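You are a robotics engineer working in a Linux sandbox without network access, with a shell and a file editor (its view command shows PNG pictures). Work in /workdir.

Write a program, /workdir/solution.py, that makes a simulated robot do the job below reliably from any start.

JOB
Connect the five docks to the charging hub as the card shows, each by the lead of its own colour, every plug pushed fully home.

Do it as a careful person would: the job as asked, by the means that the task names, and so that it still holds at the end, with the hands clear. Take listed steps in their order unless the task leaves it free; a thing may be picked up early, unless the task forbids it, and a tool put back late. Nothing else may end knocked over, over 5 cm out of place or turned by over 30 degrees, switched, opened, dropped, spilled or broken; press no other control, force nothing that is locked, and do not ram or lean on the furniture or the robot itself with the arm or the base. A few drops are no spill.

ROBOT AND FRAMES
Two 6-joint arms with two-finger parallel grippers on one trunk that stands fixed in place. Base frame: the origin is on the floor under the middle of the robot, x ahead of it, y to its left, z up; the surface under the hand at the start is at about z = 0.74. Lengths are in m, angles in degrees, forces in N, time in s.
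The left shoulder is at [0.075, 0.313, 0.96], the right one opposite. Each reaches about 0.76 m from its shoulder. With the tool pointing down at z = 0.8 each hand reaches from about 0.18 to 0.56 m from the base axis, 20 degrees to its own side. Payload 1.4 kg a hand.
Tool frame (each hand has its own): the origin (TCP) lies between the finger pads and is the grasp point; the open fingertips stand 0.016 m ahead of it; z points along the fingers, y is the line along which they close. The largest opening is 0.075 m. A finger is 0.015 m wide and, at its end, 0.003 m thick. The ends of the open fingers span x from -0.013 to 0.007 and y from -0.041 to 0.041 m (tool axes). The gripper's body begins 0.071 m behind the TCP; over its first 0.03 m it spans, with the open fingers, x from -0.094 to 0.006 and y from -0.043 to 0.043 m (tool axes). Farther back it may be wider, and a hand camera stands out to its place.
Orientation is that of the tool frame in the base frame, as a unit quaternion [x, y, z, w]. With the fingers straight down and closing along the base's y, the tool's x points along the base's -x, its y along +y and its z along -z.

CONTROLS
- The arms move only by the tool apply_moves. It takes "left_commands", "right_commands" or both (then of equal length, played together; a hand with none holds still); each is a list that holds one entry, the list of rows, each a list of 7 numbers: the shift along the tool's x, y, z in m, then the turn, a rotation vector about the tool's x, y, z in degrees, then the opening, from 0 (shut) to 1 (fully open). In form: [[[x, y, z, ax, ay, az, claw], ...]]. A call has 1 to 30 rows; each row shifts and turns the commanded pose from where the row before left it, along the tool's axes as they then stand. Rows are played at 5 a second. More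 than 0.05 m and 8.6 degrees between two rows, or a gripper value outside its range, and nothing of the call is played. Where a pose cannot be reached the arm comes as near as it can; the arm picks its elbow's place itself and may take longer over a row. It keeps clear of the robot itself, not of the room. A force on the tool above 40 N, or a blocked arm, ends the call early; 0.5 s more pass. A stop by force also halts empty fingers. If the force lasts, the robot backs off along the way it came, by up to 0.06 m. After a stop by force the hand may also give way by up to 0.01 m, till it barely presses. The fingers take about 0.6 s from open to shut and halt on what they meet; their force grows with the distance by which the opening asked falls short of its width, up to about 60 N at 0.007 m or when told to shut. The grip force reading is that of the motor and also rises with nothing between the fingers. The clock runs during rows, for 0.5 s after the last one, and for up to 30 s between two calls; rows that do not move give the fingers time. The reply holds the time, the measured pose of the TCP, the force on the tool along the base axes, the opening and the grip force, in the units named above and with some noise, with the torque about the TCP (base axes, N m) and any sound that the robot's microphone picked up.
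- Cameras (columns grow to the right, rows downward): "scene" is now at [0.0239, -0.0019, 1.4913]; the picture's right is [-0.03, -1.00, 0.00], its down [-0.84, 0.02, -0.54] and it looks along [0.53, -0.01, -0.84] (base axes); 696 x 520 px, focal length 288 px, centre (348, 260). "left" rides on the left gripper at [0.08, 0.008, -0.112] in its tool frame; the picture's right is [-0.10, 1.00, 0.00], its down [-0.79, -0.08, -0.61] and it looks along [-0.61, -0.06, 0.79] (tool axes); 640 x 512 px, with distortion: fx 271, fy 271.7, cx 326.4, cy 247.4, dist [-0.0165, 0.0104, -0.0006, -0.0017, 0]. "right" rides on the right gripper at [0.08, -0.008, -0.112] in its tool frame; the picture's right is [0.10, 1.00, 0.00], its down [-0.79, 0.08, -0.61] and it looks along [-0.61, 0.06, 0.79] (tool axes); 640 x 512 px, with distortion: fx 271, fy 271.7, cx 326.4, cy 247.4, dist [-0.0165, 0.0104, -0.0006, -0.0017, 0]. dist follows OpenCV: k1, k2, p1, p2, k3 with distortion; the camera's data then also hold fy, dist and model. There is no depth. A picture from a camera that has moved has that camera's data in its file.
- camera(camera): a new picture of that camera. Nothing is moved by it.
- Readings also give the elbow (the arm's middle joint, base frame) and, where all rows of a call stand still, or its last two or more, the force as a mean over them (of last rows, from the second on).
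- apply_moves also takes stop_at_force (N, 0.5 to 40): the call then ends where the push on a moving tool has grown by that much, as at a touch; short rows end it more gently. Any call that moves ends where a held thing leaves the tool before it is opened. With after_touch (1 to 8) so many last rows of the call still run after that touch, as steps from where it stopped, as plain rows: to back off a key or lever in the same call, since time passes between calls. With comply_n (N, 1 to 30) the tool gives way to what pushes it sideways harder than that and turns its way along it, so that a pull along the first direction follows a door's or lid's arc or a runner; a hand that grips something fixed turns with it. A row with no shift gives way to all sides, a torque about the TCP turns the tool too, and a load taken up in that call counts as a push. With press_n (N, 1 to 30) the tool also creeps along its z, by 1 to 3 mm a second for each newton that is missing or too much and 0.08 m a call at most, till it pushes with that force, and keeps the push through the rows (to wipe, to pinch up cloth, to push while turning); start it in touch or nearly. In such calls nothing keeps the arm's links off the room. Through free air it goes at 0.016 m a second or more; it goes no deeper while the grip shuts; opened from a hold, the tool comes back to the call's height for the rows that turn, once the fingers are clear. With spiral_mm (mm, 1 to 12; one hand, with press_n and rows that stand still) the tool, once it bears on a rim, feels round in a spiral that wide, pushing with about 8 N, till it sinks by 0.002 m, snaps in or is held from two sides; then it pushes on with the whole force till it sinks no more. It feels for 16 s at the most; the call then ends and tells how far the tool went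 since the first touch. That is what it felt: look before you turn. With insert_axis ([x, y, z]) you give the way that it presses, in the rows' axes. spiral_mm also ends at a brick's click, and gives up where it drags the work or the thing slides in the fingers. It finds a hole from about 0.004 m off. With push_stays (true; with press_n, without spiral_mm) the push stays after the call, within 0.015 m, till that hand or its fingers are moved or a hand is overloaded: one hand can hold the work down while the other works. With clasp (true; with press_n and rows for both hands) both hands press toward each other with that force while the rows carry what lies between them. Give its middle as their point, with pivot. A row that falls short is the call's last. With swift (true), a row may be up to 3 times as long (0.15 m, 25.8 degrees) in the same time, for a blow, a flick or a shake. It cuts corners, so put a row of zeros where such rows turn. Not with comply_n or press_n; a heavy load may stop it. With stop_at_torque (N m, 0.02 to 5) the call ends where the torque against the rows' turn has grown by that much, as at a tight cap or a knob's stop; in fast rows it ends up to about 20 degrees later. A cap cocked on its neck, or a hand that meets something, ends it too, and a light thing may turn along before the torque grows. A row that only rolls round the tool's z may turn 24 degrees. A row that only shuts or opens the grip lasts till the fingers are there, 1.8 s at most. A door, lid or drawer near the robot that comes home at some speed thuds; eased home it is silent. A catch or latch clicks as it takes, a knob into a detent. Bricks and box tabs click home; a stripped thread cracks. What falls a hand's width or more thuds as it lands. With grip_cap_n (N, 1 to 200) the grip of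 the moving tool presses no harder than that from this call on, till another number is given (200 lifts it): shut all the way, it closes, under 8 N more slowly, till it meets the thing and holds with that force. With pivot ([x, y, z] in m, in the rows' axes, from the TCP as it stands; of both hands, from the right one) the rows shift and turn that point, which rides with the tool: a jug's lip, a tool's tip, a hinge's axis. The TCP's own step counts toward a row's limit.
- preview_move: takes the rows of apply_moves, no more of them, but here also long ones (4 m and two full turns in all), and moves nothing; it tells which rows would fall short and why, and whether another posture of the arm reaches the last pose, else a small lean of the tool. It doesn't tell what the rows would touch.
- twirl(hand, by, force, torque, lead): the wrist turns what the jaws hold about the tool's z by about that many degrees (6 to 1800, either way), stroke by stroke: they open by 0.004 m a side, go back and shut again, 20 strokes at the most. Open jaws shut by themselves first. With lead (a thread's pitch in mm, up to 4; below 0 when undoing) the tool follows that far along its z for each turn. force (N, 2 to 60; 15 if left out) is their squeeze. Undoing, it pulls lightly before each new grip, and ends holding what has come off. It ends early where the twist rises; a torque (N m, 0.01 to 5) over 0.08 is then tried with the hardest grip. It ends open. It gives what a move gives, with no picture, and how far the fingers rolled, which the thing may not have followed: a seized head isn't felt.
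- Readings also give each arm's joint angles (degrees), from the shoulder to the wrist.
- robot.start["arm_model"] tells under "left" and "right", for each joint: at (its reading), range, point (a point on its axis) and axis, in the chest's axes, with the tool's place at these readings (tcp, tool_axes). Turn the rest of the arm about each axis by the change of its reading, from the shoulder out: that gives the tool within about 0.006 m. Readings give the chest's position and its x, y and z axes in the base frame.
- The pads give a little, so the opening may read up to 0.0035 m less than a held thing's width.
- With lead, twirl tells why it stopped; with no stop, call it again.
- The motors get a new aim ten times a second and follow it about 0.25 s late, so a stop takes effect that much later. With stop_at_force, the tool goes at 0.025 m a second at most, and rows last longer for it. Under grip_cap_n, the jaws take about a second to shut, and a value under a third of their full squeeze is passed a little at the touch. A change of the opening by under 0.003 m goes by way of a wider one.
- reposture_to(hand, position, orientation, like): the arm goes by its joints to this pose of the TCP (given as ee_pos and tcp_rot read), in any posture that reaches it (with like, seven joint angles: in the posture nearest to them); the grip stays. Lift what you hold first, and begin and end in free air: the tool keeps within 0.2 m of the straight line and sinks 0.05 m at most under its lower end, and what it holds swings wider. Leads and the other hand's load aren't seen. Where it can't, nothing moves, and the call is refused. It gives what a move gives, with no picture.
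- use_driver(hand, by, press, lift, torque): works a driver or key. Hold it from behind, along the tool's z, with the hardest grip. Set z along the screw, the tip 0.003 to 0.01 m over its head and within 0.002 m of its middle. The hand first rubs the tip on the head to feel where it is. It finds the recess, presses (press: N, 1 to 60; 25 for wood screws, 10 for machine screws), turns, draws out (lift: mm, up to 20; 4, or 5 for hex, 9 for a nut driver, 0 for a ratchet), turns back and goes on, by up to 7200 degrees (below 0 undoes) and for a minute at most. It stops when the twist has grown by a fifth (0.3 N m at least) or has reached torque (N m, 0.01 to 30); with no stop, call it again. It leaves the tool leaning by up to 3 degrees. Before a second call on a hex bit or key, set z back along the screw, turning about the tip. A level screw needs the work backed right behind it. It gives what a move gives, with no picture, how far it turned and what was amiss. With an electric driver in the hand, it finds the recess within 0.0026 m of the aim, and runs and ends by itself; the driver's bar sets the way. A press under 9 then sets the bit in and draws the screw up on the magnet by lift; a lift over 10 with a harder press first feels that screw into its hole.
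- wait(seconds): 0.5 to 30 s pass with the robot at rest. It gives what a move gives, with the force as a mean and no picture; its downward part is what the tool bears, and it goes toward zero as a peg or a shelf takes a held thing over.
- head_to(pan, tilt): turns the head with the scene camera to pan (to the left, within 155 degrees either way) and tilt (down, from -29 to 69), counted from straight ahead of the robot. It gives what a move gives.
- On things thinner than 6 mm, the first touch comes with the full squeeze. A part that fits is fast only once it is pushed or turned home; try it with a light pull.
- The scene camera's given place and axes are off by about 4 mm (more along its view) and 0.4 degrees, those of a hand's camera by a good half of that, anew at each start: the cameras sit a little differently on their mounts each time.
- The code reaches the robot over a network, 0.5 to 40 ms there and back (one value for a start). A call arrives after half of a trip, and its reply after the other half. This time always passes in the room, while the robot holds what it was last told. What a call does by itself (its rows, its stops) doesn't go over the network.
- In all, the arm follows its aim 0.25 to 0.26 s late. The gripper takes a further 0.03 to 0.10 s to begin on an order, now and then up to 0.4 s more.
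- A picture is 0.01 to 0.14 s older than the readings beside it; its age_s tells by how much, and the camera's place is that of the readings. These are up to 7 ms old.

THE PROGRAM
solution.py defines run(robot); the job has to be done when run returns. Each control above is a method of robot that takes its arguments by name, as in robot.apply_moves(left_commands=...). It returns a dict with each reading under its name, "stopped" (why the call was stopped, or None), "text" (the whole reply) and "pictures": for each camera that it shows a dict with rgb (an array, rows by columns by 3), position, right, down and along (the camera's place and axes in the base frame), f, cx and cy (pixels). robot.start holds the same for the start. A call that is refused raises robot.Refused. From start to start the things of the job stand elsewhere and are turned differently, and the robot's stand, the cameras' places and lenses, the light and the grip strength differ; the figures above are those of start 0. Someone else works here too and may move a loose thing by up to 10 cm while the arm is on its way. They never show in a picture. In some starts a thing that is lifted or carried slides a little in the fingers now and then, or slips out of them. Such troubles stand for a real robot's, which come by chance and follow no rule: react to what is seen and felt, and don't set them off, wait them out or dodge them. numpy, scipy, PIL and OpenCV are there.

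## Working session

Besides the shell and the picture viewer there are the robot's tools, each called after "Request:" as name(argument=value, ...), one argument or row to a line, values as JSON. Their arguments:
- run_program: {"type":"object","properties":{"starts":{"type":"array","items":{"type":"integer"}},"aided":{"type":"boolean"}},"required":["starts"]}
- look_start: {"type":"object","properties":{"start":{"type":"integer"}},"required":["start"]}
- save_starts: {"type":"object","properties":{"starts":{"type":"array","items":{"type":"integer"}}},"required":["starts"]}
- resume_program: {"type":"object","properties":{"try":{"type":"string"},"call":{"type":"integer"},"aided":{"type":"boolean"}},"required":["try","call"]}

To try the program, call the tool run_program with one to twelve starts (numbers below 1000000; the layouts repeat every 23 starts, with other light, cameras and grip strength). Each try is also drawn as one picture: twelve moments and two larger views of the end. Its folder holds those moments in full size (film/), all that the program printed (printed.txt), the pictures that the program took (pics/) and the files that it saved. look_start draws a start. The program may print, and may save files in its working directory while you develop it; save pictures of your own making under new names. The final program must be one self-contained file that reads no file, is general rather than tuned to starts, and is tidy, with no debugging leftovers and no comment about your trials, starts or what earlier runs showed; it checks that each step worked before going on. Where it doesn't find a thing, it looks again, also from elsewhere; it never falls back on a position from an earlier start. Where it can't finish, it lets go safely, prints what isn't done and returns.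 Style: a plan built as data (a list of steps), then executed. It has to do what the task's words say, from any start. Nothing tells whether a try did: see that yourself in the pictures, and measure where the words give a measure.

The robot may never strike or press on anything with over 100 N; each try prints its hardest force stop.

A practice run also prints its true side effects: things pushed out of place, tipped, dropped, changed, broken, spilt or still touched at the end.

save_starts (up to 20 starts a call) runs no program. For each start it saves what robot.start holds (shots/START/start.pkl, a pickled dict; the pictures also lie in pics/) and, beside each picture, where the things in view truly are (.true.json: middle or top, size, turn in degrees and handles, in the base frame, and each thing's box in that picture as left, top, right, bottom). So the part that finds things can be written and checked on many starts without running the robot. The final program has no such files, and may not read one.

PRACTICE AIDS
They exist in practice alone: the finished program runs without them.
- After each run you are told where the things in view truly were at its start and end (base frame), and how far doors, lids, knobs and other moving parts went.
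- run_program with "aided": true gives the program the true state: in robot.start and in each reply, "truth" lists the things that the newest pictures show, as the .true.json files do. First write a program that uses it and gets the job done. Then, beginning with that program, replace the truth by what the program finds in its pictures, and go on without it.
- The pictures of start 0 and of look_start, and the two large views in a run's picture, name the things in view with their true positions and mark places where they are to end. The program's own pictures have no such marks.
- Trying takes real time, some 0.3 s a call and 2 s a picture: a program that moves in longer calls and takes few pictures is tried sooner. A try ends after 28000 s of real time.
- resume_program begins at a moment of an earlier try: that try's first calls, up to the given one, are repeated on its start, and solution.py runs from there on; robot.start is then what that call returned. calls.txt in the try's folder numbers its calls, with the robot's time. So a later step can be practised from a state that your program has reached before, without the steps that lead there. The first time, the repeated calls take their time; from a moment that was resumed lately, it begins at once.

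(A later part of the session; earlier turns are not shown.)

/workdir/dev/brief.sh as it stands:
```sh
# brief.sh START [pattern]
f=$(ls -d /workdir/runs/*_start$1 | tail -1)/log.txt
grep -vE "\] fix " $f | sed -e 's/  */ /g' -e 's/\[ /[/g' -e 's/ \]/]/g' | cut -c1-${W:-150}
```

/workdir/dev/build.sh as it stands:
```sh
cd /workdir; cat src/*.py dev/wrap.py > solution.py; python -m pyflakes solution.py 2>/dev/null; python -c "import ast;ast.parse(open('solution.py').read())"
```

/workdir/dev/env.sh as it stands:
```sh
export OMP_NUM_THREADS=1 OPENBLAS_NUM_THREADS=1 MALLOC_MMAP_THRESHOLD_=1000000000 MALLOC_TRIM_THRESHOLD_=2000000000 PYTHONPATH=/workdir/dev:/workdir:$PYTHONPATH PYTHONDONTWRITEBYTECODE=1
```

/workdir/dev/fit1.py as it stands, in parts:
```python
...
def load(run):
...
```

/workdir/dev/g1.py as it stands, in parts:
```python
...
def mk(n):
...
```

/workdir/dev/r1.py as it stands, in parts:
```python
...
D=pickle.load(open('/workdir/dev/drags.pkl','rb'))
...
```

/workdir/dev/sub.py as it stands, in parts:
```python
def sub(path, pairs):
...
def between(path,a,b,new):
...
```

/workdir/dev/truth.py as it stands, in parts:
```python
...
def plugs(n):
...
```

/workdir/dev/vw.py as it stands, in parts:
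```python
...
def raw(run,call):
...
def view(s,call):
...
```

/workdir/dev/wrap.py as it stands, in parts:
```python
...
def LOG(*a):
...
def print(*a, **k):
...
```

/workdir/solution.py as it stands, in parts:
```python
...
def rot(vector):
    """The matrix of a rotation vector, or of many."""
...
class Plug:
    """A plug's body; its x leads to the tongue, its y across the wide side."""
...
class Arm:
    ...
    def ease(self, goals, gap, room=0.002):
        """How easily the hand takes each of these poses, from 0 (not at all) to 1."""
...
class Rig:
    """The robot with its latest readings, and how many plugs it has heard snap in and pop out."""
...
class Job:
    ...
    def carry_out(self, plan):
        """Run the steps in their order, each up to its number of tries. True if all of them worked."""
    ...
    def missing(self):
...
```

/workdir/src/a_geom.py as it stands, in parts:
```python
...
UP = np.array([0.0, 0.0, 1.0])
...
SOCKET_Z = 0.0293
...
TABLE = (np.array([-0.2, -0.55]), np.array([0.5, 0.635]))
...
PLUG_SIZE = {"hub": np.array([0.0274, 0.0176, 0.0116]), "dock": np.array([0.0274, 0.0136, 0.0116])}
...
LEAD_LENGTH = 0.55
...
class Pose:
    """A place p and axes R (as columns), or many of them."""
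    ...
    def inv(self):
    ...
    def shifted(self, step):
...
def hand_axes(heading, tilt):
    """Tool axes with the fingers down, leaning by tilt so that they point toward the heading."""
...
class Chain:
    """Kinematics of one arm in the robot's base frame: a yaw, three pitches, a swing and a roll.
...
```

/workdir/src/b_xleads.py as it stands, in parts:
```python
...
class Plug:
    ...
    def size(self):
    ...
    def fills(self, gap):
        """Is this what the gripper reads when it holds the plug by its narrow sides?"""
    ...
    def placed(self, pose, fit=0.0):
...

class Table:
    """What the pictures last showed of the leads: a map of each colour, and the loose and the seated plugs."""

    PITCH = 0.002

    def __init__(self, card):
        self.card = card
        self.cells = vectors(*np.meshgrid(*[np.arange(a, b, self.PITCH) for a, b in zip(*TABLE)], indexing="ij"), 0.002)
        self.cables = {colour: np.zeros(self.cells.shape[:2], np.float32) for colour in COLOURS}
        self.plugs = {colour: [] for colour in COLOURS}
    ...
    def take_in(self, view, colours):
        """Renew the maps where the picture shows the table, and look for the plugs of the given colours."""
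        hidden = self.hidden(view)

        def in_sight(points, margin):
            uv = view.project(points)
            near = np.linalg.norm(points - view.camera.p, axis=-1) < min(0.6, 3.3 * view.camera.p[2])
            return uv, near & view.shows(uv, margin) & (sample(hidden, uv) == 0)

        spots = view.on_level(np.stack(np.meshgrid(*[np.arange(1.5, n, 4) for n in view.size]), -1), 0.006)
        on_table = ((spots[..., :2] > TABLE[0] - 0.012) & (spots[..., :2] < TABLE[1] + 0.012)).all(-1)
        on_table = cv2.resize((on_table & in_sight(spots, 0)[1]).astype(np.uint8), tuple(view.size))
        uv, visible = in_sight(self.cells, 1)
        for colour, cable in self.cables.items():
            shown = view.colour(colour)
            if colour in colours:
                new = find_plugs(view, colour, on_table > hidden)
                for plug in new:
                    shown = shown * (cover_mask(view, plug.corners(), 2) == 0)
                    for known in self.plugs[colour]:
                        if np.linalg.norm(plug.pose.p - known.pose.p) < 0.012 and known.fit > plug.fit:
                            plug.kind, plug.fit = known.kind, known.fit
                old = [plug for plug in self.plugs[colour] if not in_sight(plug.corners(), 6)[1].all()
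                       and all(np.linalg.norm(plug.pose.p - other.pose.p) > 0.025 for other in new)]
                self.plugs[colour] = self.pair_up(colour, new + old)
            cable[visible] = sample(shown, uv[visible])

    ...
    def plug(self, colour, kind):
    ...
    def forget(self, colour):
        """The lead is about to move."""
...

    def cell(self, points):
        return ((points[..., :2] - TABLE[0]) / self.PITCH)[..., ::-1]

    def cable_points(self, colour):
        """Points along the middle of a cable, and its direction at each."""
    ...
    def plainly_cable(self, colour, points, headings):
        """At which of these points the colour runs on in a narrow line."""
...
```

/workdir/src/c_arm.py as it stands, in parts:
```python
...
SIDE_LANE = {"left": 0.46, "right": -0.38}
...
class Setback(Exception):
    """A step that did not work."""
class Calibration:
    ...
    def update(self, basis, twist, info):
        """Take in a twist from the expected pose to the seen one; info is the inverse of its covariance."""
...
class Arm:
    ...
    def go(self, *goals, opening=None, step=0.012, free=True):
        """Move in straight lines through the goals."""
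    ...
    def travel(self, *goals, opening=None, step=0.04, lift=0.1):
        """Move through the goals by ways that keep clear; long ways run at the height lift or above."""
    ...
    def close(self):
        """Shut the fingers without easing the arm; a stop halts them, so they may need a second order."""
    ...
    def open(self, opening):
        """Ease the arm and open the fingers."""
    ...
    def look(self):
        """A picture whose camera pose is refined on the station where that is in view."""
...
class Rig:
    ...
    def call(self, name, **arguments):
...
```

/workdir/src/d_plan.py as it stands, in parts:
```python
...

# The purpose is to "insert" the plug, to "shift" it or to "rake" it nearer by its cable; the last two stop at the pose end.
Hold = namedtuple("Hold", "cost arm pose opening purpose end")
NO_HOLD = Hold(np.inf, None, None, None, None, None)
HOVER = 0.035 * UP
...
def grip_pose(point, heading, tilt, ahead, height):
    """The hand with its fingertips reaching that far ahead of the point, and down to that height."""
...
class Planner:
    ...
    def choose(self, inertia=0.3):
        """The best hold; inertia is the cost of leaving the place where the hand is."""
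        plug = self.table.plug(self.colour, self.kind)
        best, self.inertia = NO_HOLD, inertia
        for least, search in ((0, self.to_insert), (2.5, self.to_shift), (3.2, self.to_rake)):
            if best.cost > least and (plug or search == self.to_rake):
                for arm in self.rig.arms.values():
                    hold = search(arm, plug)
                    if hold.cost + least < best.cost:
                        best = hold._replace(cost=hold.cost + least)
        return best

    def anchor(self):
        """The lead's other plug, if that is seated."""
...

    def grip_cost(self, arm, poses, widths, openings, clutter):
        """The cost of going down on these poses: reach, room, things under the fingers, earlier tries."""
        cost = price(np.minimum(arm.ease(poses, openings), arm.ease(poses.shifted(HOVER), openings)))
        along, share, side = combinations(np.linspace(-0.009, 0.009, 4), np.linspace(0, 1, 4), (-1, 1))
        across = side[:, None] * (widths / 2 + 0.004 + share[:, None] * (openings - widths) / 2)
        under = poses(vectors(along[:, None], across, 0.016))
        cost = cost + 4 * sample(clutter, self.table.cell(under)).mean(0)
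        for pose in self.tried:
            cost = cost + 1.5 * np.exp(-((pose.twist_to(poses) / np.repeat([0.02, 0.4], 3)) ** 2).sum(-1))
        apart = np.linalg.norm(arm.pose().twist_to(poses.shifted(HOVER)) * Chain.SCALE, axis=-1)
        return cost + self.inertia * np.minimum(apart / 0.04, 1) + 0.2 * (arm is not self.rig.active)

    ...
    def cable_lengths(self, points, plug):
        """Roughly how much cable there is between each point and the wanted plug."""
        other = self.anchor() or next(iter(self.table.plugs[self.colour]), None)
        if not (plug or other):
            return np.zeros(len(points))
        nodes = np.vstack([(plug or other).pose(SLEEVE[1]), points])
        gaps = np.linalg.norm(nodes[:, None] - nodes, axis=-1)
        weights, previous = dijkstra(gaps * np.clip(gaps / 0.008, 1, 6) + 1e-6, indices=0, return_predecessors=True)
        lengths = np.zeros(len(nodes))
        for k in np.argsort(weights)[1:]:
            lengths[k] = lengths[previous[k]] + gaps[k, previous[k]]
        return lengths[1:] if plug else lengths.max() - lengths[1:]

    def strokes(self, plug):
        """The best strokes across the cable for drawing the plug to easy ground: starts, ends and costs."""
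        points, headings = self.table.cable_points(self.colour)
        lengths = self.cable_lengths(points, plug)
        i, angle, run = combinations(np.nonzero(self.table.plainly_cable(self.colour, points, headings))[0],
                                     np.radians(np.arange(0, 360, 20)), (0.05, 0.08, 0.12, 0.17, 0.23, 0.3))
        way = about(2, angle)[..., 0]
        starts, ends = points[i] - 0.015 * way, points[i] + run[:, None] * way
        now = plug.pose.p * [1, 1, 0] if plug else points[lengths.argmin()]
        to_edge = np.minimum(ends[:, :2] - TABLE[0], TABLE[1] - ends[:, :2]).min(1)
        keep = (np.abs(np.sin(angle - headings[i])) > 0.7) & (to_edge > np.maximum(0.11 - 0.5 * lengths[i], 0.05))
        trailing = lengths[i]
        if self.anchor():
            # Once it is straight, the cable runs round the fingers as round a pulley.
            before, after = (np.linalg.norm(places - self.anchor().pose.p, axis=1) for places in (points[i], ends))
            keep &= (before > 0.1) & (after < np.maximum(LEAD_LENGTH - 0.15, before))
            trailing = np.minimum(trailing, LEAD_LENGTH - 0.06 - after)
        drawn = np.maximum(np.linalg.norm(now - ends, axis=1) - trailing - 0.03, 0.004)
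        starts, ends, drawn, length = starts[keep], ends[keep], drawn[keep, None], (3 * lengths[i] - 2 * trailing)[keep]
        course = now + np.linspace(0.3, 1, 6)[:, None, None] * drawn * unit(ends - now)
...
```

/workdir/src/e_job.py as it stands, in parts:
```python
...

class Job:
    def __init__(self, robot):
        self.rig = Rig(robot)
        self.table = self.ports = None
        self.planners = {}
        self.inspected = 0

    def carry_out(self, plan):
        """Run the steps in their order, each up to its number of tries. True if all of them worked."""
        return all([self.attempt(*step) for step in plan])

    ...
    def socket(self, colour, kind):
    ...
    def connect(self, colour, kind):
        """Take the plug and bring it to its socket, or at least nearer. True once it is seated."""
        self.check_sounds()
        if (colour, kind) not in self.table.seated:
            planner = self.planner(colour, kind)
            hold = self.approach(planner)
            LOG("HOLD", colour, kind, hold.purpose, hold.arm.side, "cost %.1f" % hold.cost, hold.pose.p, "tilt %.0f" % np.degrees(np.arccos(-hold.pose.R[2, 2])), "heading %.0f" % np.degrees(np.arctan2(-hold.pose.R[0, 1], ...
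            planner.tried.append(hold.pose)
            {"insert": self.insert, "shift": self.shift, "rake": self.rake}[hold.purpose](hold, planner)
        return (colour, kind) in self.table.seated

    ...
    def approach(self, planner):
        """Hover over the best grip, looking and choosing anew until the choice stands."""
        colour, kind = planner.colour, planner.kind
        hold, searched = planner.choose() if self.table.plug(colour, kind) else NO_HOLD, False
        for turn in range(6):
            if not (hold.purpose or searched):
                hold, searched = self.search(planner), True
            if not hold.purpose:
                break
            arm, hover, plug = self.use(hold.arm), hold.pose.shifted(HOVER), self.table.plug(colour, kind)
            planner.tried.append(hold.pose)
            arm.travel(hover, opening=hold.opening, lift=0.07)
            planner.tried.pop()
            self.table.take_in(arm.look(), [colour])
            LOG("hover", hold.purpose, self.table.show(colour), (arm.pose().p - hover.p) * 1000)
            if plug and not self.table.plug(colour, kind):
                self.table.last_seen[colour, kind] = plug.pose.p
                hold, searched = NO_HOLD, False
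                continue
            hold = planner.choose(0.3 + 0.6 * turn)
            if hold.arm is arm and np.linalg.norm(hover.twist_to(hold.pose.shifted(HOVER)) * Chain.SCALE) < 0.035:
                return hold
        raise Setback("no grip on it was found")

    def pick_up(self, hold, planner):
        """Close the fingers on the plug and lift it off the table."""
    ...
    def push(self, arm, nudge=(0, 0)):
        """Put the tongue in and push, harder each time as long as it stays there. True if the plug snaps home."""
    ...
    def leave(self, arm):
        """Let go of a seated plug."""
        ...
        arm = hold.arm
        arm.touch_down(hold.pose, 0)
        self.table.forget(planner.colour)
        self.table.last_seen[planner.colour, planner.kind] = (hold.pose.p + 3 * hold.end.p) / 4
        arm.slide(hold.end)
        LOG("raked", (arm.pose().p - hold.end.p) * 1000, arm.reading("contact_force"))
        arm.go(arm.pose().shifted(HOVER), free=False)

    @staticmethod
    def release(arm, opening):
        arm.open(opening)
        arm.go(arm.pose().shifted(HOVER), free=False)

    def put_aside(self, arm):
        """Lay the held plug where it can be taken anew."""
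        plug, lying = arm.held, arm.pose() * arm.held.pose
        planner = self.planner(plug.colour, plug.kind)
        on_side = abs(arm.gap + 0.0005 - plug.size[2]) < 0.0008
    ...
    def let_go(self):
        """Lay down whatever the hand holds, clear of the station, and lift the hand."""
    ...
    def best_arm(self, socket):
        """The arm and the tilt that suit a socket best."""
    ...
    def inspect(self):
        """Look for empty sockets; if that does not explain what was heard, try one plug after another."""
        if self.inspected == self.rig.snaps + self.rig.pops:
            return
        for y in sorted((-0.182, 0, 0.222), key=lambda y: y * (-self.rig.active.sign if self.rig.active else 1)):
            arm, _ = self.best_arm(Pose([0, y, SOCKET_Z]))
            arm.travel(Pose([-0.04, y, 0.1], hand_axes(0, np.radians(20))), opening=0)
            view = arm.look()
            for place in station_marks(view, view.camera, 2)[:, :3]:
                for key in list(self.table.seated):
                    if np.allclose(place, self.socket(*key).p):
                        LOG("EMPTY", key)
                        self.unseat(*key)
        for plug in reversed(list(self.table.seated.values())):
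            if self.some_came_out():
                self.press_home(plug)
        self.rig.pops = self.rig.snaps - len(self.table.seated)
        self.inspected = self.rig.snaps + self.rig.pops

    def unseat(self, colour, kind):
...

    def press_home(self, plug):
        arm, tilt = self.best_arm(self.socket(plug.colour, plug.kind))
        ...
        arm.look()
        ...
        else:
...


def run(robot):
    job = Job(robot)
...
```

```bash
cd /workdir/dev && . ./env.sh && python - <<'EOF'
from r1 import *
import zlib
for run in sorted(glob.glob('/workdir/runs/01[457]_start*/tables.pkl')):
    f=open(run,'rb'); D=[]
    while True:
        try: D.append(pickle.load(f))
        except EOFError: break
    t=mk(0).table; out=[]
    for d in D:
        c=d['colour']
        if any(p[0]==c and p[1]==d['kind'] for p in d['plugs']): continue
        t.cables={k:np.frombuffer(zlib.decompress(v),np.uint8).reshape(t.cells.shape[:2]).astype(np.float32)/255 for k,v in d['cables'].items()}
        P,h=t.cable_points(c); ok=t.plainly_cable(c,P,h) if len(P) else []
        out.append('%d:%s%s n%d/%d x%.0f'%(d['call'],c[0],d['kind'][0],len(P),np.sum(ok),P[:,0].min()*1000 if len(P) else 0))
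    if out: print(run[-14:-11],' | '.join(out[:40:2]))
EOF
```

```text
151 66:yh n22/19 x-200 | 94:yh n21/16 x-200 | 99:yh n19/16 x-200 | 119:yh n17/16 x-192 | 139:yh n15/12 x-198 | 162:yh n13/9 x-200 | 182:yh n12/5 x-200 | 204:yh n7/4 x-196 | 427:yh n27/22 x-200 | 450:yh n37/26 x-198 | 471:yh n29/24 x-200 | 493:yh n37/31 x-200 | 515:yh n37/29 x-200 | 519:yh n36/28 x-200 | 540:yh n32/25 x-196 | 561:yh n25/20 x-200 | 588:yh n23/18 x-200 | 593:yh n49/40 x-200 | 615:yh n39/32 x-200 | 637:yh n24/18 x-200
155 69:yh n20/15 x-200 | 91:yh n25/18 x-200 | 97:yh n24/18 x-200 | 117:yh n22/14 x-200 | 137:yh n19/16 x-200 | 157:yh n9/4 x-196 | 185:yh n9/4 x-196 | 433:yh n30/23 x-200 | 462:yh n29/21 x-200 | 484:yh n32/26 x-200 | 505:yh n26/22 x-200 | 534:yh n23/16 x-198 | 538:yh n28/14 x-200 | 557:yh n24/18 x-200 | 586:yh n24/19 x-196 | 617:yh n22/18 x-200 | 621:yh n29/24 x-200 | 651:yh n32/21 x-200 | 681:yh n24/18 x-198 | 709:yh n22/18 x-200
159 109:yh n48/29 x-196 | 129:yh n73/40 x-186 | 149:yh n76/47 x-186
```

```bash
cd /workdir && . dev/env.sh && python - <<'EOF'
from sub import *
sub('src/b_xleads.py',[('''    def cell(self, points):''','''    def overhangs(self, colour):
        """Does the cable run to the table's edge, with most of it beyond?"""
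        points = self.cable_points(colour)[0]
        return 0 < len(points) < 50 and to_edge(points).min() < 0.01

    def cell(self, points):'''),
('''class Table:
''','''def to_edge(points):
    return np.minimum(points[..., :2] - TABLE[0], TABLE[1] - points[..., :2]).min(-1)


class Table:
'''),
('''        on_table = ((spots[..., :2] > TABLE[0] - 0.012) & (spots[..., :2] < TABLE[1] + 0.012)).all(-1)
        on_table = cv2.resize((on_table & in_sight(spots, 0)[1]).astype(np.uint8), tuple(view.size))
''','''        on_table = cv2.resize(((to_edge(spots) > -0.012) & in_sight(spots, 0)[1]).astype(np.uint8), tuple(view.size))
''')])
sub('src/d_plan.py',[('''        to_edge = np.minimum(ends[:, :2] - TABLE[0], TABLE[1] - ends[:, :2]).min(1)
        keep = (np.abs(np.sin(angle - headings[i])) > 0.7) & (to_edge > np.maximum(0.11 - 0.5 * lengths[i], 0.05))
''','''        keep = (np.abs(np.sin(angle - headings[i])) > 0.7) & (to_edge(ends) > np.maximum(0.11 - 0.5 * lengths[i], 0.05))
'''),
('''# The purpose is to "insert" the plug, to "shift" it or to "rake" it nearer by its cable; the last two stop at the pose end.
''','''# The purpose is to "insert" the plug, to "shift" it or to "rake" it nearer by its cable; the last two stop at the pose end.
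# A plug that hangs over the table's edge is to be got back with a "hoist" of its lead.
'''),
('''        best, self.inertia = NO_HOLD, inertia
''','''        if not plug and self.other_end() and self.table.overhangs(self.colour):
            return NO_HOLD._replace(purpose="hoist")
        best, self.inertia = NO_HOLD, inertia
'''),
('''    def grip_cost(self, arm, poses,''','''    def other_end(self):
        return self.anchor() or next((plug for plug in self.table.plugs[self.colour] if plug.kind != self.kind), None)

    def grip_cost(self, arm, poses,'''),
('''        other = self.anchor() or next(iter(self.table.plugs[self.colour]), None)
''','''        other = self.other_end()
''')])
sub('src/e_job.py',[('''            LOG("HOLD", colour, kind, hold.purpose, hold.arm.side, "cost %.1f" % hold.cost, hold.pose.p, "tilt %.0f" % np.degrees(np.arccos(-hold.pose.R[2, 2])), "heading %.0f" % np.degrees(np.arctan2(-hold.pose.R[0, 1], hold.pose.R[1, 1])), hold.end and hold.end.p)
            planner.tried.append(hold.pose)
            {"insert": self.insert, "shift": self.shift, "rake": self.rake}[hold.purpose](hold, planner)
''','''            LOG("HOLD", colour, kind, hold.purpose, *((hold.arm.side, "cost %.1f" % hold.cost, hold.pose.p, "tilt %.0f" % np.degrees(np.arccos(-hold.pose.R[2, 2])), "heading %.0f" % np.degrees(np.arctan2(-hold.pose.R[0, 1], hold.pose.R[1, 1])), hold.end and hold.end.p) if hold.arm else ("-", "cost", "0")))
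            {"insert": self.insert, "shift": self.shift, "rake": self.rake, "hoist": self.hoist}[hold.purpose](hold, planner)
'''),
('''            if not hold.purpose:
                break
''','''            if not hold.purpose:
                break
            if not hold.arm:
                return hold
'''),
('''* Chain.SCALE) < 0.035:
                return hold
''','''* Chain.SCALE) < 0.035:
                planner.tried.append(hold.pose)
                return hold
'''),
('''    @staticmethod
    def release(arm, opening):''','''    def hoist(self, _, planner):
        """Lift the lead by its other plug until the one that hangs over the edge comes up, and lay it out."""
        other = planner.other_end()
        if planner.anchor():
            arm = self.take_seated(other)
            self.unseat(other.colour, other.kind)
            arm.go(arm.pose().shifted([-0.03, 0, 0]), step=0.005, free=False)
        else:
            planner = self.planner(other.colour, other.kind)
            hold = self.approach(planner)
            if hold.purpose not in ("insert", "shift"):
                raise Setback("it hangs over the edge, and its other plug cannot be taken")
            arm = hold.arm
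            self.pick_up(hold, planner)
        self.table.forget(other.colour)
        lane = SIDE_LANE[arm.side]
        self.table.last_seen.update({(other.colour, kind): np.array([-0.1, lane, 0]) for kind in PLUG_SIZE})
        arm.travel(Pose([-0.1, lane, 0.2], hand_axes(0, np.radians(35))), step=0.025)
        arm.travel(Pose([-0.07, lane, LEAD_LENGTH], hand_axes(0, np.radians(75))), step=0.015)
        LOG("hoisted", arm.pose().p, arm.gap); self.rig.call("camera", camera="scene")
        arm.travel(Pose([-0.09, lane - 0.33 * arm.sign, 0.08], hand_axes(-0.7 * arm.sign, np.radians(25))), step=0.02)
        self.rig.call("camera", camera="scene")
        self.let_go()

    @staticmethod
    def release(arm, opening):''')])
between('src/e_job.py','    def press_home(self, plug):','def run(robot):','''    def take_seated(self, plug):
        """Close the fingers on a plug in its socket; returns the arm."""
        arm, tilt = self.best_arm(self.socket(plug.colour, plug.kind))
        pose = grip_pose(plug.pose.p, 0.0, tilt, 0.0, SOCKET_Z - 0.005)
        arm.travel(pose.shifted(HOVER), opening=plug.size[1] + 0.008)
        arm.look()
        arm.go(pose.shifted(0.018 * UP), pose, free=False)
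        arm.close()
        LOG("PRESS", plug.colour, plug.kind, "gap %.1f" % (arm.gap * 1000))
        if not plug.fills(arm.gap):
            self.unseat(plug.colour, plug.kind)
            raise Setback(f"the {plug.colour} {plug.kind} plug is not in its socket")
        arm.held = plug.placed(arm.pose().inv() * plug.pose)
        return arm


''')
sub('src/e_job.py',[('''                self.press_home(plug)
''','''                arm = self.take_seated(plug)
                self.push(arm)
                self.leave(arm)
''')])
EOF
cat dev/sub.py; grep -n "def run" -B3 -A3 src/e_job.py
```

```text
def sub(path, pairs):
    path='/workdir/'+path; s=open(path).read()
    for a,b in pairs:
        assert s.count(a)==1,(path,a,s.count(a))
        s=s.replace(a,b)
    open(path,'w').write(s)
def between(path,a,b,new):
    path='/workdir/'+path; s=open(path).read(); i=s.index(a); j=s.index(b,i) if b else len(s)
    open(path,'w').write(s[:i]+new+s[j:])
416-        return arm
417-
418-
419:def run(robot):
420-    job = Job(robot)
421-    # A step is the number of tries it gets, an action and its arguments.
422-    finding = [(1, job.park, "left"), (1, job.park, "right"), (2, job.find_scene)]
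```

```bash
cd /workdir && . dev/env.sh && cat > dev/exp6.py <<'EOF'

_RUN, _UPTO, _ORDER = "/workdir/runs/015_start155", 58, ORDER
_init = Rig.__init__
def _init2(self, robot):
    f = open(_RUN + "/calls.pkl", "rb"); first = _pickle.load(f); now = robot.start
    robot.start = first; _init(self, robot)
    for _ in range(_UPTO):
        name, kw, r = _pickle.load(f)
        for side, arm in self.arms.items():
            for row in kw.get(side + "_commands", [[]])[0]:
                arm.aim = arm.aim * Pose(row[:3], rot(np.radians(row[3:6]))); arm.opening = row[6] * 0.075
        if "left_ee_pos" in r: self.state = r
Rig.__init__ = _init2
def _run(robot):
    job = Job(robot)
    job.carry_out([(1, job.park, "left"), (1, job.park, "right"), (2, job.find_scene), (2, job.calibrate, "left"), (2, job.read_card)])
    for kind in PLUG_SIZE:
        job.table.seated["blue", kind] = Plug("blue", kind, job.socket("blue", kind).shifted([-0.0137, 0, 0]))
    job.rig.snaps = 2
    job.carry_out([(7, job.connect, "yellow", kind) for kind in _ORDER] + [(2, job.inspect), (3, job.park, "left"), (3, job.park, "right")])
    print(job.missing())
EOF
sed -i 's/^_CAP = .*/_CAP = 600/' dev/wrap.py && sh dev/build.sh && sed 's/, ORDER/, ("hub", "dock")/' dev/exp6.py >> solution.py; sed -n 56,59p runs/015_start155/calls.txt
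```

```text
56 106.4 s apply_moves
57 109.3 s apply_moves
58 109.3 s camera
59 112.7 s apply_moves
```

Request:
resume_program(
  try="015_start155",
  call=58,
)

```text
start 155: the program ran to its end; ended at 602 s after 173 calls; force stops 0; side effects: none; picture: runs/018_start155/film.png
truly, at the start (base frame, m): blue charging lead middle [0.415, 0.256, 0.743]; blue hub plug middle [0.324, 0.169, 0.746], turned 174.0 degrees; blue dock plug middle [0.407, 0.162, 0.746], turned 174.0 degrees; red charging lead middle [0.675, 0.321, 0.742]; red hub plug middle [0.587, 0.251, 0.746], turned 150.0 degrees; yellow charging lead middle [0.374, 0.364, 0.742]; yellow hub plug middle [0.312, 0.271, 0.746], turned 169.0 degrees; yellow dock plug middle [0.395, 0.254, 0.746], turned 169.0 degrees; green charging lead middle [0.444, -0.578, 0.742]; green hub plug middle [0.409, -0.471, 0.746], turned -3.0 degrees; green dock plug middle [0.492, -0.476, 0.746], turned -3.0 degrees; orange charging lead middle [0.56, -0.531, 0.743]; orange hub plug middle [0.513, -0.418, 0.746], turned -13.0 degrees; orange dock plug middle [0.594, -0.438, 0.746], turned -13.0 degrees; cordless flashlight middle [0.559, -0.262, 0.854], turned -90.0 degrees; cordless wine opener middle [0.559, -0.342, 0.875], turned -90.0 degrees
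truly, at the end (base frame, m): blue charging lead middle [0.368, 0.086, 0.746]; blue hub plug middle [0.47, -0.088, 0.77], turned -93.0 degrees; blue dock plug middle [0.459, 0.179, 0.746], turned -75.0 degrees; red charging lead middle [0.675, 0.321, 0.742]; red hub plug middle [0.587, 0.251, 0.746], turned 150.0 degrees; yellow charging lead middle [0.273, -0.247, 0.523]; yellow dock plug middle [0.389, -0.26, 0.747], turned -1.0 degrees; green charging lead middle [0.444, -0.578, 0.742]; green hub plug middle [0.409, -0.471, 0.746], turned -3.0 degrees; green dock plug middle [0.492, -0.476, 0.746], turned -3.0 degrees; orange charging lead middle [0.56, -0.531, 0.743]; orange hub plug middle [0.513, -0.418, 0.746], turned -13.0 degrees; orange dock plug middle [0.594, -0.438, 0.746], turned -13.0 degrees; cordless flashlight middle [0.559, -0.262, 0.854], turned -90.0 degrees; cordless wine opener middle [0.559, -0.342, 0.875], turned -90.0 degrees; cordless milk whisk middle [0.559, 0.022, 0.872], turned -90.0 degrees
CAPPED
```

```bash
cd /workdir/dev && . ./env.sh && W=150 sh brief.sh 155 | grep -vE "\] (close|down)" | head -70; ls ../runs/018_start155/pics | grep scene.png
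```

```text
[9 124] seen 0 ydS85(-103,185,z7,a-46)
[11 127] seen 2 rh71(108,375,z6,a-121) ydS88(-103,185,z7,a-46)
[13 133] seen 1 rh93(108,375,z6,a-120) rd91(180,334,z5,a-119) ydS88(-103,185,z7,a-46)
[16 140] seen 5 rh93(108,375,z6,a-120) rd91(180,334,z5,a-119) yd88(-104,186,z6,a-45) od85(114,-322,z6,a74) oh84(31,-302,z6,a78) gd83(12,-361,z6,a87) g
[18 149] seen 3 rh93(108,375,z6,a-120) rd91(180,334,z5,a-119) yd88(-104,186,z6,a-45) od85(114,-322,z6,a74) oh84(31,-302,z6,a78) gh93(-72,-356,z6,a86) 
[20 153] seen 4 rh93(108,375,z6,a-120) rd91(180,334,z5,a-119) yd88(-104,186,z6,a-45) oh96(32,-302,z6,a77) od95(113,-321,z6,a78) gd91(13,-361,z5,a87) g
[20 153] HOLD yellow hub hoist - cost 0
[22 163] hover insert ydS88(-102,185,z7,a-47) [4.4605 -1.0879 1.0746]
[24 172] hover shift ydS88(-110,188,z7,a-50) [-1.5046 -2.0205 -3.4641]
[27 182] took gap 10.9 [-2.2999 -0.1061 3.615] height 4.6 plug z 7.5
[31 196] hoisted [-0.071 -0.3801 0.5475] 0.0108
[35 206] aside True [-0.0791 -0.1626 0.0233]
[42 222] seen 3 rh93(108,375,z6,a-120) rd91(180,334,z5,a-119) yd85(-43,-144,z6,a-134) oh96(32,-302,z6,a77) od95(113,-321,z6,a78) gh93(-72,-356,z6,a87)
[44 228] seen 4 rh93(108,375,z6,a-120) rd91(180,334,z5,a-119) yd85(-43,-144,z6,a-134) oh97(32,-302,z6,a77) od95(113,-321,z6,a78) gd93(13,-361,z6,a87) 
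[46 235] seen 5 rh93(108,375,z6,a-120) rd91(180,334,z5,a-119) yd90(-42,-145,z6,a-133) od95(113,-321,z6,a78) oh97(31,-302,z6,a78) gd93(12,-361,z6,a87) 
[49 247] seen 2 rh93(109,377,z6,a-121) rd91(180,334,z5,a-119) yd92(-43,-146,z6,a-133) od95(113,-321,z6,a78) oh97(31,-302,z6,a78) gd93(12,-361,z6,a87) 
[51 252] seen 0 rh93(109,377,z6,a-121) rd91(180,334,z5,a-119) yd92(-43,-146,z6,a-133) od95(113,-321,z6,a78) oh97(31,-302,z6,a78) gd93(12,-361,z6,a87) 
[53 254] seen 1 rh93(108,375,z6,a-120) rd91(179,334,z5,a-119) yd92(-43,-146,z6,a-133) od95(113,-321,z6,a78) oh97(31,-302,z6,a78) gd93(12,-361,z6,a87) 
[53 254] HOLD yellow hub hoist - cost 0
[56 265] hover shift yd92(-42,-145,z6,a-134) [-6.1386 -2.8843 -4.789]
[59 273] took gap 13.1 [-0.6067 -0.743 1.7824] height 2.8 plug z 6.4
[62 284] hoisted [-0.0691 -0.3811 0.5485] 0.013
[66 294] aside False [-0.13 -0.1142 0.0211]
[72 306] seen 3 rh93(108,375,z6,a-120) rd91(179,334,z5,a-119) yd74(-193,-75,z6,a62) od95(113,-321,z6,a78) oh97(31,-302,z6,a78) gh93(-72,-356,z6,a87) g
[74 312] seen 4 rh93(108,375,z6,a-120) rd91(179,334,z5,a-119) yd74(-193,-75,z6,a62) oh97(32,-302,z6,a77) od95(112,-321,z6,a77) gd93(13,-361,z6,a87) gh
[76 319] seen 5 rh93(108,375,z6,a-120) rd91(179,334,z5,a-119) yd74(-195,-84,z6,a-7) od95(113,-321,z6,a78) oh97(31,-302,z6,a78) gd93(12,-361,z6,a87) gh
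[79 331] seen 2 rh93(110,377,z6,a-121) rd91(179,334,z5,a-119) yd78(-193,-94,z6,a-61) od95(113,-321,z6,a78) oh97(31,-302,z6,a78) gd93(12,-361,z6,a87) g
[81 335] seen 0 rh93(110,377,z6,a-121) rd91(179,334,z5,a-119) yd78(-193,-94,z6,a-61) od95(113,-321,z6,a78) oh97(31,-302,z6,a78) gd93(12,-361,z6,a87) g
[83 338] seen 1 rh94(108,375,z6,a-119) rd91(179,334,z6,a-119) yd78(-193,-94,z6,a-61) od95(113,-321,z6,a78) oh97(31,-302,z6,a78) gd93(12,-361,z6,a87) g
[83 338] PRINT connect yellow hub: no grip on it was found
[86 344] seen 3 rh94(108,375,z6,a-119) rd91(179,334,z6,a-119) yd74(-193,-76,z6,a62) od95(113,-321,z6,a78) oh97(31,-302,z6,a78) gh93(-71,-355,z6,a87) g
[88 351] seen 4 rh94(108,375,z6,a-119) rd91(179,334,z6,a-119) yd74(-193,-76,z6,a62) od96(112,-321,z6,a77) oh97(32,-302,z6,a77) gd93(12,-361,z6,a87) gh
[90 358] seen 5 rh94(108,375,z6,a-119) rd91(179,334,z6,a-119) ydS74(-195,-84,z7,a-3) od96(113,-321,z6,a78) oh97(31,-302,z6,a78) gd93(12,-361,z6,a88) g
[93 372] seen 2 rh94(109,377,z6,a-121) rd91(179,334,z6,a-119) yd78(-193,-94,z6,a-61) od96(113,-321,z6,a78) oh97(31,-302,z6,a78) gd93(12,-361,z6,a88) g
[95 376] seen 0 rh94(109,377,z6,a-121) rd91(179,334,z6,a-119) yd78(-193,-94,z6,a-61) od96(113,-321,z6,a78) oh97(31,-302,z6,a78) gd93(12,-361,z6,a88) g
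[97 378] seen 1 rh95(108,375,z6,a-119) rd91(180,334,z5,a-120) yd78(-193,-94,z6,a-61) od96(113,-321,z6,a78) oh97(31,-302,z6,a78) gd93(12,-361,z6,a88) g
[97 378] PRINT connect yellow hub: no grip on it was found
[100 385] seen 3 rh95(108,375,z6,a-119) rd91(180,334,z5,a-120) yd76(-193,-76,z6,a62) od96(113,-321,z6,a78) oh97(31,-302,z6,a78) gh93(-71,-355,z6,a86) 
[102 390] seen 4 rh95(108,375,z6,a-119) rd91(180,334,z5,a-120) yd76(-193,-76,z6,a62) oh97(31,-302,z6,a77) od96(112,-321,z6,a77) gd93(12,-361,z6,a87) g
[104 398] seen 5 rh95(108,375,z6,a-119) rd91(180,334,z5,a-120) yd76(-195,-84,z6,a-5) od96(113,-321,z6,a79) oh97(31,-302,z6,a78) gd93(12,-361,z6,a87) g
[107 409] seen 2 rh95(110,377,z6,a-121) rd91(180,334,z5,a-120) yd79(-193,-94,z6,a-61) od96(113,-321,z6,a79) oh97(31,-302,z6,a78) gd93(12,-361,z6,a87) 
[109 414] seen 0 rh95(110,377,z6,a-121) rd91(180,334,z5,a-120) yd79(-193,-94,z6,a-61) od96(113,-321,z6,a79) oh97(31,-302,z6,a78) gd93(12,-361,z6,a87) 
[111 416] seen 1 rh95(108,375,z6,a-119) rd91(180,334,z5,a-120) yd79(-193,-94,z6,a-61) od96(113,-321,z6,a79) oh97(31,-302,z6,a78) gd93(12,-361,z6,a87) 
[111 416] PRINT connect yellow hub: no grip on it was found
[114 423] seen 3 rh95(108,375,z6,a-119) rd91(180,334,z5,a-120) yd74(-193,-76,z6,a61) od96(113,-321,z6,a79) oh97(31,-302,z6,a78) gh93(-71,-355,z6,a86) 
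[116 428] seen 4 rh95(108,375,z6,a-119) rd91(180,334,z5,a-120) yd74(-193,-76,z6,a61) oh97(32,-302,z6,a77) od96(112,-321,z6,a77) gd93(13,-361,z5,a87) g
[118 434] seen 5 rh95(108,375,z6,a-119) rd91(180,334,z5,a-120) ydS74(-195,-84,z9,a-4) od96(113,-321,z6,a78) oh97(31,-302,z6,a78) gd93(12,-361,z6,a87) 
[121 446] seen 2 rh95(109,377,z6,a-121) rd91(180,334,z5,a-120) yd79(-193,-94,z6,a-61) od96(113,-321,z6,a78) oh97(31,-302,z6,a78) gd93(12,-361,z6,a87) 
[123 451] seen 0 rh95(109,377,z6,a-121) rd91(180,334,z5,a-120) yd79(-193,-94,z6,a-61) od96(113,-321,z6,a78) oh97(31,-302,z6,a78) gd93(12,-361,z6,a87) 
[125 453] seen 1 rh96(108,375,z6,a-118) rd91(179,334,z5,a-119) yd79(-193,-94,z6,a-61) od96(113,-321,z6,a78) oh97(31,-302,z6,a78) gd93(12,-361,z6,a87) 
[125 453] PRINT connect yellow hub: no grip on it was found
[128 460] seen 3 rh96(108,375,z6,a-118) rd91(179,334,z5,a-119) yd75(-193,-75,z6,a63) od96(113,-321,z6,a78) oh97(31,-302,z6,a78) gh93(-71,-355,z6,a87) 
[130 466] seen 4 rh96(108,375,z6,a-118) rd91(179,334,z5,a-119) yd75(-193,-75,z6,a63) oh97(32,-302,z6,a77) od96(112,-321,z6,a77) gd94(13,-361,z6,a87) g
[132 474] seen 5 rh96(108,375,z6,a-118) rd91(179,334,z5,a-119) yd75(-196,-84,z6,a-2) od96(113,-321,z6,a78) oh97(31,-302,z6,a78) gd94(12,-361,z6,a87) g
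[135 486] seen 2 rh96(109,376,z6,a-121) rd91(179,334,z5,a-119) yd77(-193,-93,z6,a-61) od96(113,-321,z6,a78) oh97(31,-302,z6,a78) gd94(12,-361,z6,a87) 
[137 491] seen 0 rh96(109,376,z6,a-121) rd91(179,334,z5,a-119) yd77(-193,-93,z6,a-61) od96(113,-321,z6,a78) oh97(31,-302,z6,a78) gd94(12,-361,z6,a87) 
[139 493] seen 1 rh96(108,375,z6,a-119) rd91(180,334,z5,a-117) yd77(-193,-93,z6,a-61) od96(113,-321,z6,a78) oh97(31,-302,z6,a78) gd94(12,-361,z6,a87) 
[139 493] PRINT connect yellow hub: no grip on it was found
[141 500] hover insert yh61(-181,-103,z6,a-40) [-4.1072 -0.7679 -1.4411]
[144 511] seen 5 rh96(108,375,z6,a-119) rd91(180,334,z5,a-117) yd62(-194,-85,z5,a-7) oh97(31,-302,z6,a78) od96(113,-321,z6,a78) gd94(12,-361,z6,a87) g
[146 521] hover shift yhS78(-188,-85,z9,a-3) [-0.8382 -2.0617 -0.0336]
[148 527] seen 5 rh96(108,375,z6,a-119) rd91(180,334,z5,a-117) yh78(-193,-85,z6,a-9) od96(112,-321,z6,a78) oh97(31,-302,z6,a78) gd94(12,-361,z6,a87) g
[150 537] seen 3 rh96(108,375,z6,a-119) rd91(180,334,z5,a-117) yh78(-192,-77,z6,a54) od96(112,-321,z6,a78) oh97(31,-302,z6,a78) gh93(-71,-356,z6,a86) 
[153 546] seen 2 rh96(110,378,z6,a-121) rd91(180,334,z5,a-117) yd76(-193,-94,z6,a-59) od96(112,-321,z6,a78) oh97(31,-302,z6,a78) gh93(-71,-356,z6,a86)
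[155 553] hover insert yh63(-181,-102,z5,a-41) [-3.419 -0.7928 0.2733]
[158 562] seen 5 rh96(110,378,z6,a-121) rd91(180,334,z5,a-117) yd67(-194,-85,z5,a-7) od96(113,-321,z6,a77) oh97(31,-302,z6,a78) gd94(12,-361,z6,a86) g
[160 573] hover shift ydS76(-188,-84,z7,a-2) [-1.8799 -1.9583 -1.1445]
[160 573] HOLD yellow dock shift right cost 5.6 [-0.1954 -0.084 0.017] tilt 0 heading -2 [-0.0797 -0.1801 0.0204]
[163 581] took gap 11.1 [-1.0458 0.7193 3.8448] height 4.9 plug z 7.0
[170 592] hover insert ydS86(-94,-140,z7,a-3) [-3.3686 1.9778 -1.3247]
081_scene.png
117_scene.png
120_scene.png
153_scene.png
156_scene.png
```

```bash
cd /workdir/runs/018_start155 && . ../../dev/env.sh && python - <<'EOF'
import glob,cv2,numpy as np
F=['pics/117_scene.png','pics/120_scene.png','pics/153_scene.png','pics/156_scene.png']+sorted(glob.glob('film/*.png'))[2:6]
print(F)
ims=[cv2.resize(cv2.imread(f),(480,360),interpolation=cv2.INTER_AREA) for f in F]
cv2.imwrite('/workdir/dev/v.png',np.vstack([np.hstack(ims[i:i+4]) for i in range(0,8,4)]))
EOF
```

```text
['pics/117_scene.png', 'pics/120_scene.png', 'pics/153_scene.png', 'pics/156_scene.png', 'film/02_96s.png', 'film/03_120s.png', 'film/04_163s.png', 'film/05_197s.png']
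```

View /workdir/dev/v.png

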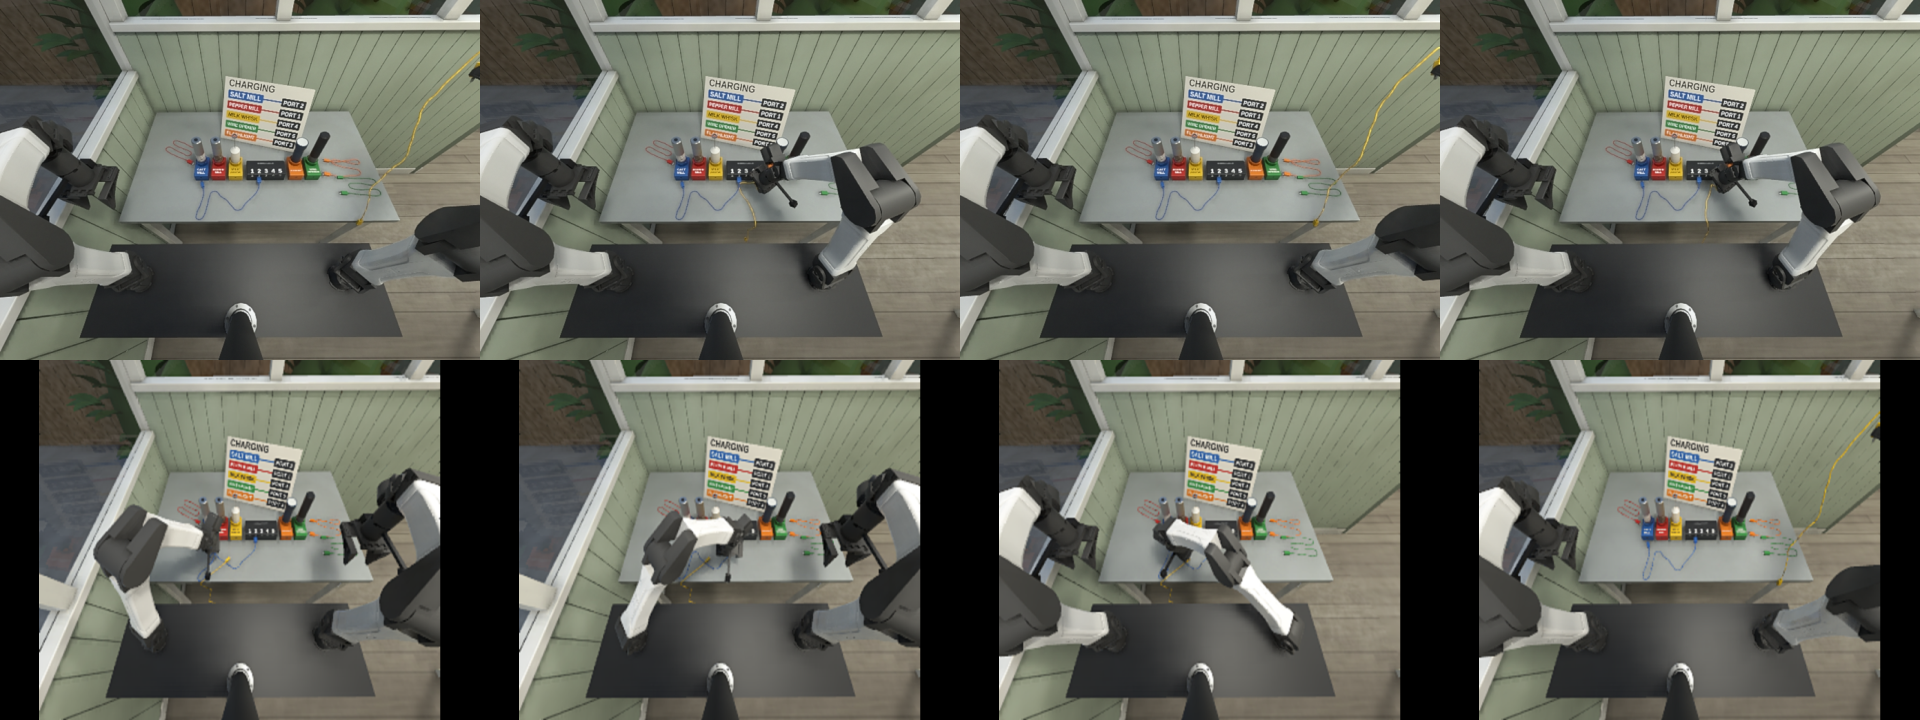

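```bash
cd /workdir && . dev/env.sh && tail -4 runs/018_start155/log.txt | cut -c1-150; grep heard runs/018_start155/log.txt; mv runs/018_start155 runs/018_exp155; python - <<'EOF'
from sub import *
between('src/e_job.py','        arm.travel(Pose([-0.1, lane, 0.2]','        self.let_go()\n\n    @staticmethod','''        poses = [Pose([x, lane - inward * arm.sign, z], hand_axes(-2 * inward * arm.sign, np.radians(tilt)))
                 for x, inward, z, tilt in HOIST]
        arm.travel(*poses[:3], step=0.02, lift=0.06)
        LOG("hoisted", arm.pose().p, arm.gap); self.rig.call("camera", camera="scene")
        arm.travel(*poses[3:], step=0.02, lift=0.06)
        self.rig.call("camera", camera="scene")
''')
sub('src/e_job.py',[('''

class Job:''','''# The course of a hoist: x, how far inward of the side lane, the height and the hand's tilt.
HOIST = [(-0.1, 0, 0.2, 35), (-0.07, 0, 0.54, 75), (0.11, 0, 0.56, 90), (-0.04, 0.03, 0.45, 65), (-0.09, 0.3, 0.08, 25)]


class Job:''')])
EOF
cd dev; python - <<'EOF'
from g1 import *
for n in (0,2,18,20):
    rig=mk(n)
    for arm in rig.arms.values():
        lane=SIDE_LANE[arm.side]
        print(n,arm.side,[float(arm.ease(Pose([x, lane - inward * arm.sign, z], hand_axes(-2 * inward * arm.sign, np.radians(tilt)))[None],0.014)[0].round(2)) for x,inward,z,tilt in HOIST])
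EOF
cd ..; sed -i 's/^_CAP = .*/_CAP = 420/' dev/wrap.py; sh dev/build.sh && sed 's/, ORDER/, ("hub", "dock")/' dev/exp6.py >> solution.py
```

```text
[172 598] hover shift ydS87(-96,-140,z7,a-4) [-1.9782 -1.0108  1.1788]
[172 598] HOLD yellow dock shift right cost 3.2 [-0.1074 -0.1393  0.0184] tilt 20 heading -4 [-0.0817 -0.1843  0.0213]
[173 602] PRINT CAPPED
[173 602] real 883 cpu 197
0 left [1.0, 1.0, 1.0, 1.0, 1.0]
0 right [1.0, 1.0, 1.0, 1.0, 1.0]
2 left [1.0, 1.0, 1.0, 1.0, 1.0]
2 right [1.0, 1.0, 0.0, 1.0, 1.0]
18 left [1.0, 1.0, 1.0, 1.0, 1.0]
18 right [1.0, 1.0, 0.0, 1.0, 1.0]
20 left [1.0, 1.0, 1.0, 1.0, 1.0]
20 right [1.0, 1.0, 1.0, 1.0, 1.0]
```

Request:
resume_program(
  try="015_start155",
  call=58,
)

```text
start 155: the program ran to its end; ended at 345 s after 102 calls; force stops 0; side effects: none; picture: runs/019_start155/film.png
truly, at the start (base frame, m): blue charging lead middle [0.415, 0.256, 0.743]; blue hub plug middle [0.324, 0.169, 0.746], turned 174.0 degrees; blue dock plug middle [0.407, 0.162, 0.746], turned 174.0 degrees; red charging lead middle [0.675, 0.321, 0.742]; red hub plug middle [0.587, 0.251, 0.746], turned 150.0 degrees; yellow charging lead middle [0.374, 0.364, 0.742]; yellow hub plug middle [0.312, 0.271, 0.746], turned 169.0 degrees; yellow dock plug middle [0.395, 0.254, 0.746], turned 169.0 degrees; green charging lead middle [0.444, -0.578, 0.742]; green hub plug middle [0.409, -0.471, 0.746], turned -3.0 degrees; green dock plug middle [0.492, -0.476, 0.746], turned -3.0 degrees; orange charging lead middle [0.56, -0.531, 0.743]; orange hub plug middle [0.513, -0.418, 0.746], turned -13.0 degrees; orange dock plug middle [0.594, -0.438, 0.746], turned -13.0 degrees; cordless flashlight middle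 [0.559, -0.262, 0.854], turned -90.0 degrees; cordless wine opener middle [0.559, -0.342, 0.875], turned -90.0 degrees
truly, at the end (base frame, m): blue charging lead middle [0.369, 0.086, 0.745]; blue hub plug middle [0.47, -0.087, 0.77], turned -93.0 degrees; blue dock plug middle [0.459, 0.179, 0.746], turned -74.0 degrees; red charging lead middle [0.675, 0.321, 0.742]; red hub plug middle [0.587, 0.251, 0.746], turned 150.0 degrees; red dock plug middle [0.661, 0.211, 0.746], turned 150.0 degrees; yellow charging lead middle [0.361, -0.07, 0.753]; yellow hub plug middle [0.47, -0.152, 0.77], turned 90.0 degrees; yellow dock plug middle [0.471, 0.022, 0.77], turned 89.0 degrees; green charging lead middle [0.446, -0.579, 0.743]; green hub plug middle [0.422, -0.469, 0.746], turned -6.0 degrees; green dock plug middle [0.467, -0.486, 0.746], turned 17.0 degrees; orange charging lead middle [0.558, -0.532, 0.743]; orange hub plug middle [0.449, -0.431, 0.746], turned 28.0 degrees; orange dock plug middle [0.594, -0.438, 0.746], turned -13.0 degrees; cordless wine opener middle [0.559, -0.342, 0.875], turned -90.0 degrees
[('red', 'hub'), ('red', 'dock'), ('orange', 'hub'), ('orange', 'dock'), ('green', 'hub'), ('green', 'dock')]
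```

```bash
cd /workdir && . dev/env.sh && mv runs/019_start155 runs/019_exp155; grep -E "^\[(4[0-9]|5[0-9]) " runs/015_start155/log.txt | grep -v "\] fix" | cut -c1-170; ls runs/019_exp155/pics | grep png | head -5; python - <<'EOF'
import glob,cv2,numpy as np
from vw import *
a=raw('/workdir/runs/015_start155',58)['rgb'][::-1,::-1,::-1]
F=sorted(glob.glob('/workdir/runs/019_exp155/pics/*left.png'))[:3]
ims=[a]+[cv2.imread(f)[::-1,::-1] for f in F]; print(F)
cv2.imwrite('/workdir/dev/v.png',np.hstack([i[150:450,200:640] for i in ims]))
EOF
```

```text
[40 79] seen 0 bd81(-60,220,z6,a-47) rh93(108,375,z6,a-119) rd85(178,334,z5,a-117) ydS86(-103,185,z7,a-47) od90(102,-335,z5,a77) oh89(22,-316,z5,a76) gh93(-72,-356,z6,a87
[42 85] hover insert bd87(-60,221,z6,a-47) [-1.034   0.2965 -0.7187]
[42 85] HOLD blue dock insert left cost 0.8 [-0.0693  0.2303  0.0184] tilt 30 heading -47 None
[43 88]    close [0.1 0.8 0.1]
[44 89]    down 0.004 [ 2.  -1.2 -1.2] [-0.6, 0.0, 1.6]
[45 90]    down 0.007 [ 2.3 -0.6 -1.3] [-0.9, 0.7, 6.0]
[46 92] took gap 12.8 [ 1.5942 -1.5125 -1.323 ] height -0.3 plug z 6.3
[48 93] held 0 fit 0.76 [-0.8 -0.1 -0.1] [-0.1  0.7 -0.4] front 9.0 rear z -5.8 | free 0.73 [-0.5 -0.2 -0.3]
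[50 96] held 0 fit 0.58 [-0.  -0.2  0. ] [-0.1  0.  -0.7] front 9.0 rear z -5.8 | free 0.59 [-0.2 -0.2  0.1]
[53 100]    close [-1.3  1.  -0.1]
[54 104]     heard: snap
[54 104]    push 15 [ 6.   0.3 -1.1] [0.4 1.2] tongue 6.5
[54 104] SEATED blue dock
[58 109] seen 0 rh93(108,375,z6,a-119) rd85(178,334,z5,a-117) ydS86(-103,185,z7,a-47) od90(102,-335,z5,a77) oh89(22,-316,z5,a76) gh93(-72,-356,z6,a87) gd86(12,-361,z6,a86
078_left.png
082_scene.png
085_left.png
086_left.png
088_left.png
['/workdir/runs/019_exp155/pics/078_left.png', '/workdir/runs/019_exp155/pics/085_left.png', '/workdir/runs/019_exp155/pics/086_left.png']
```

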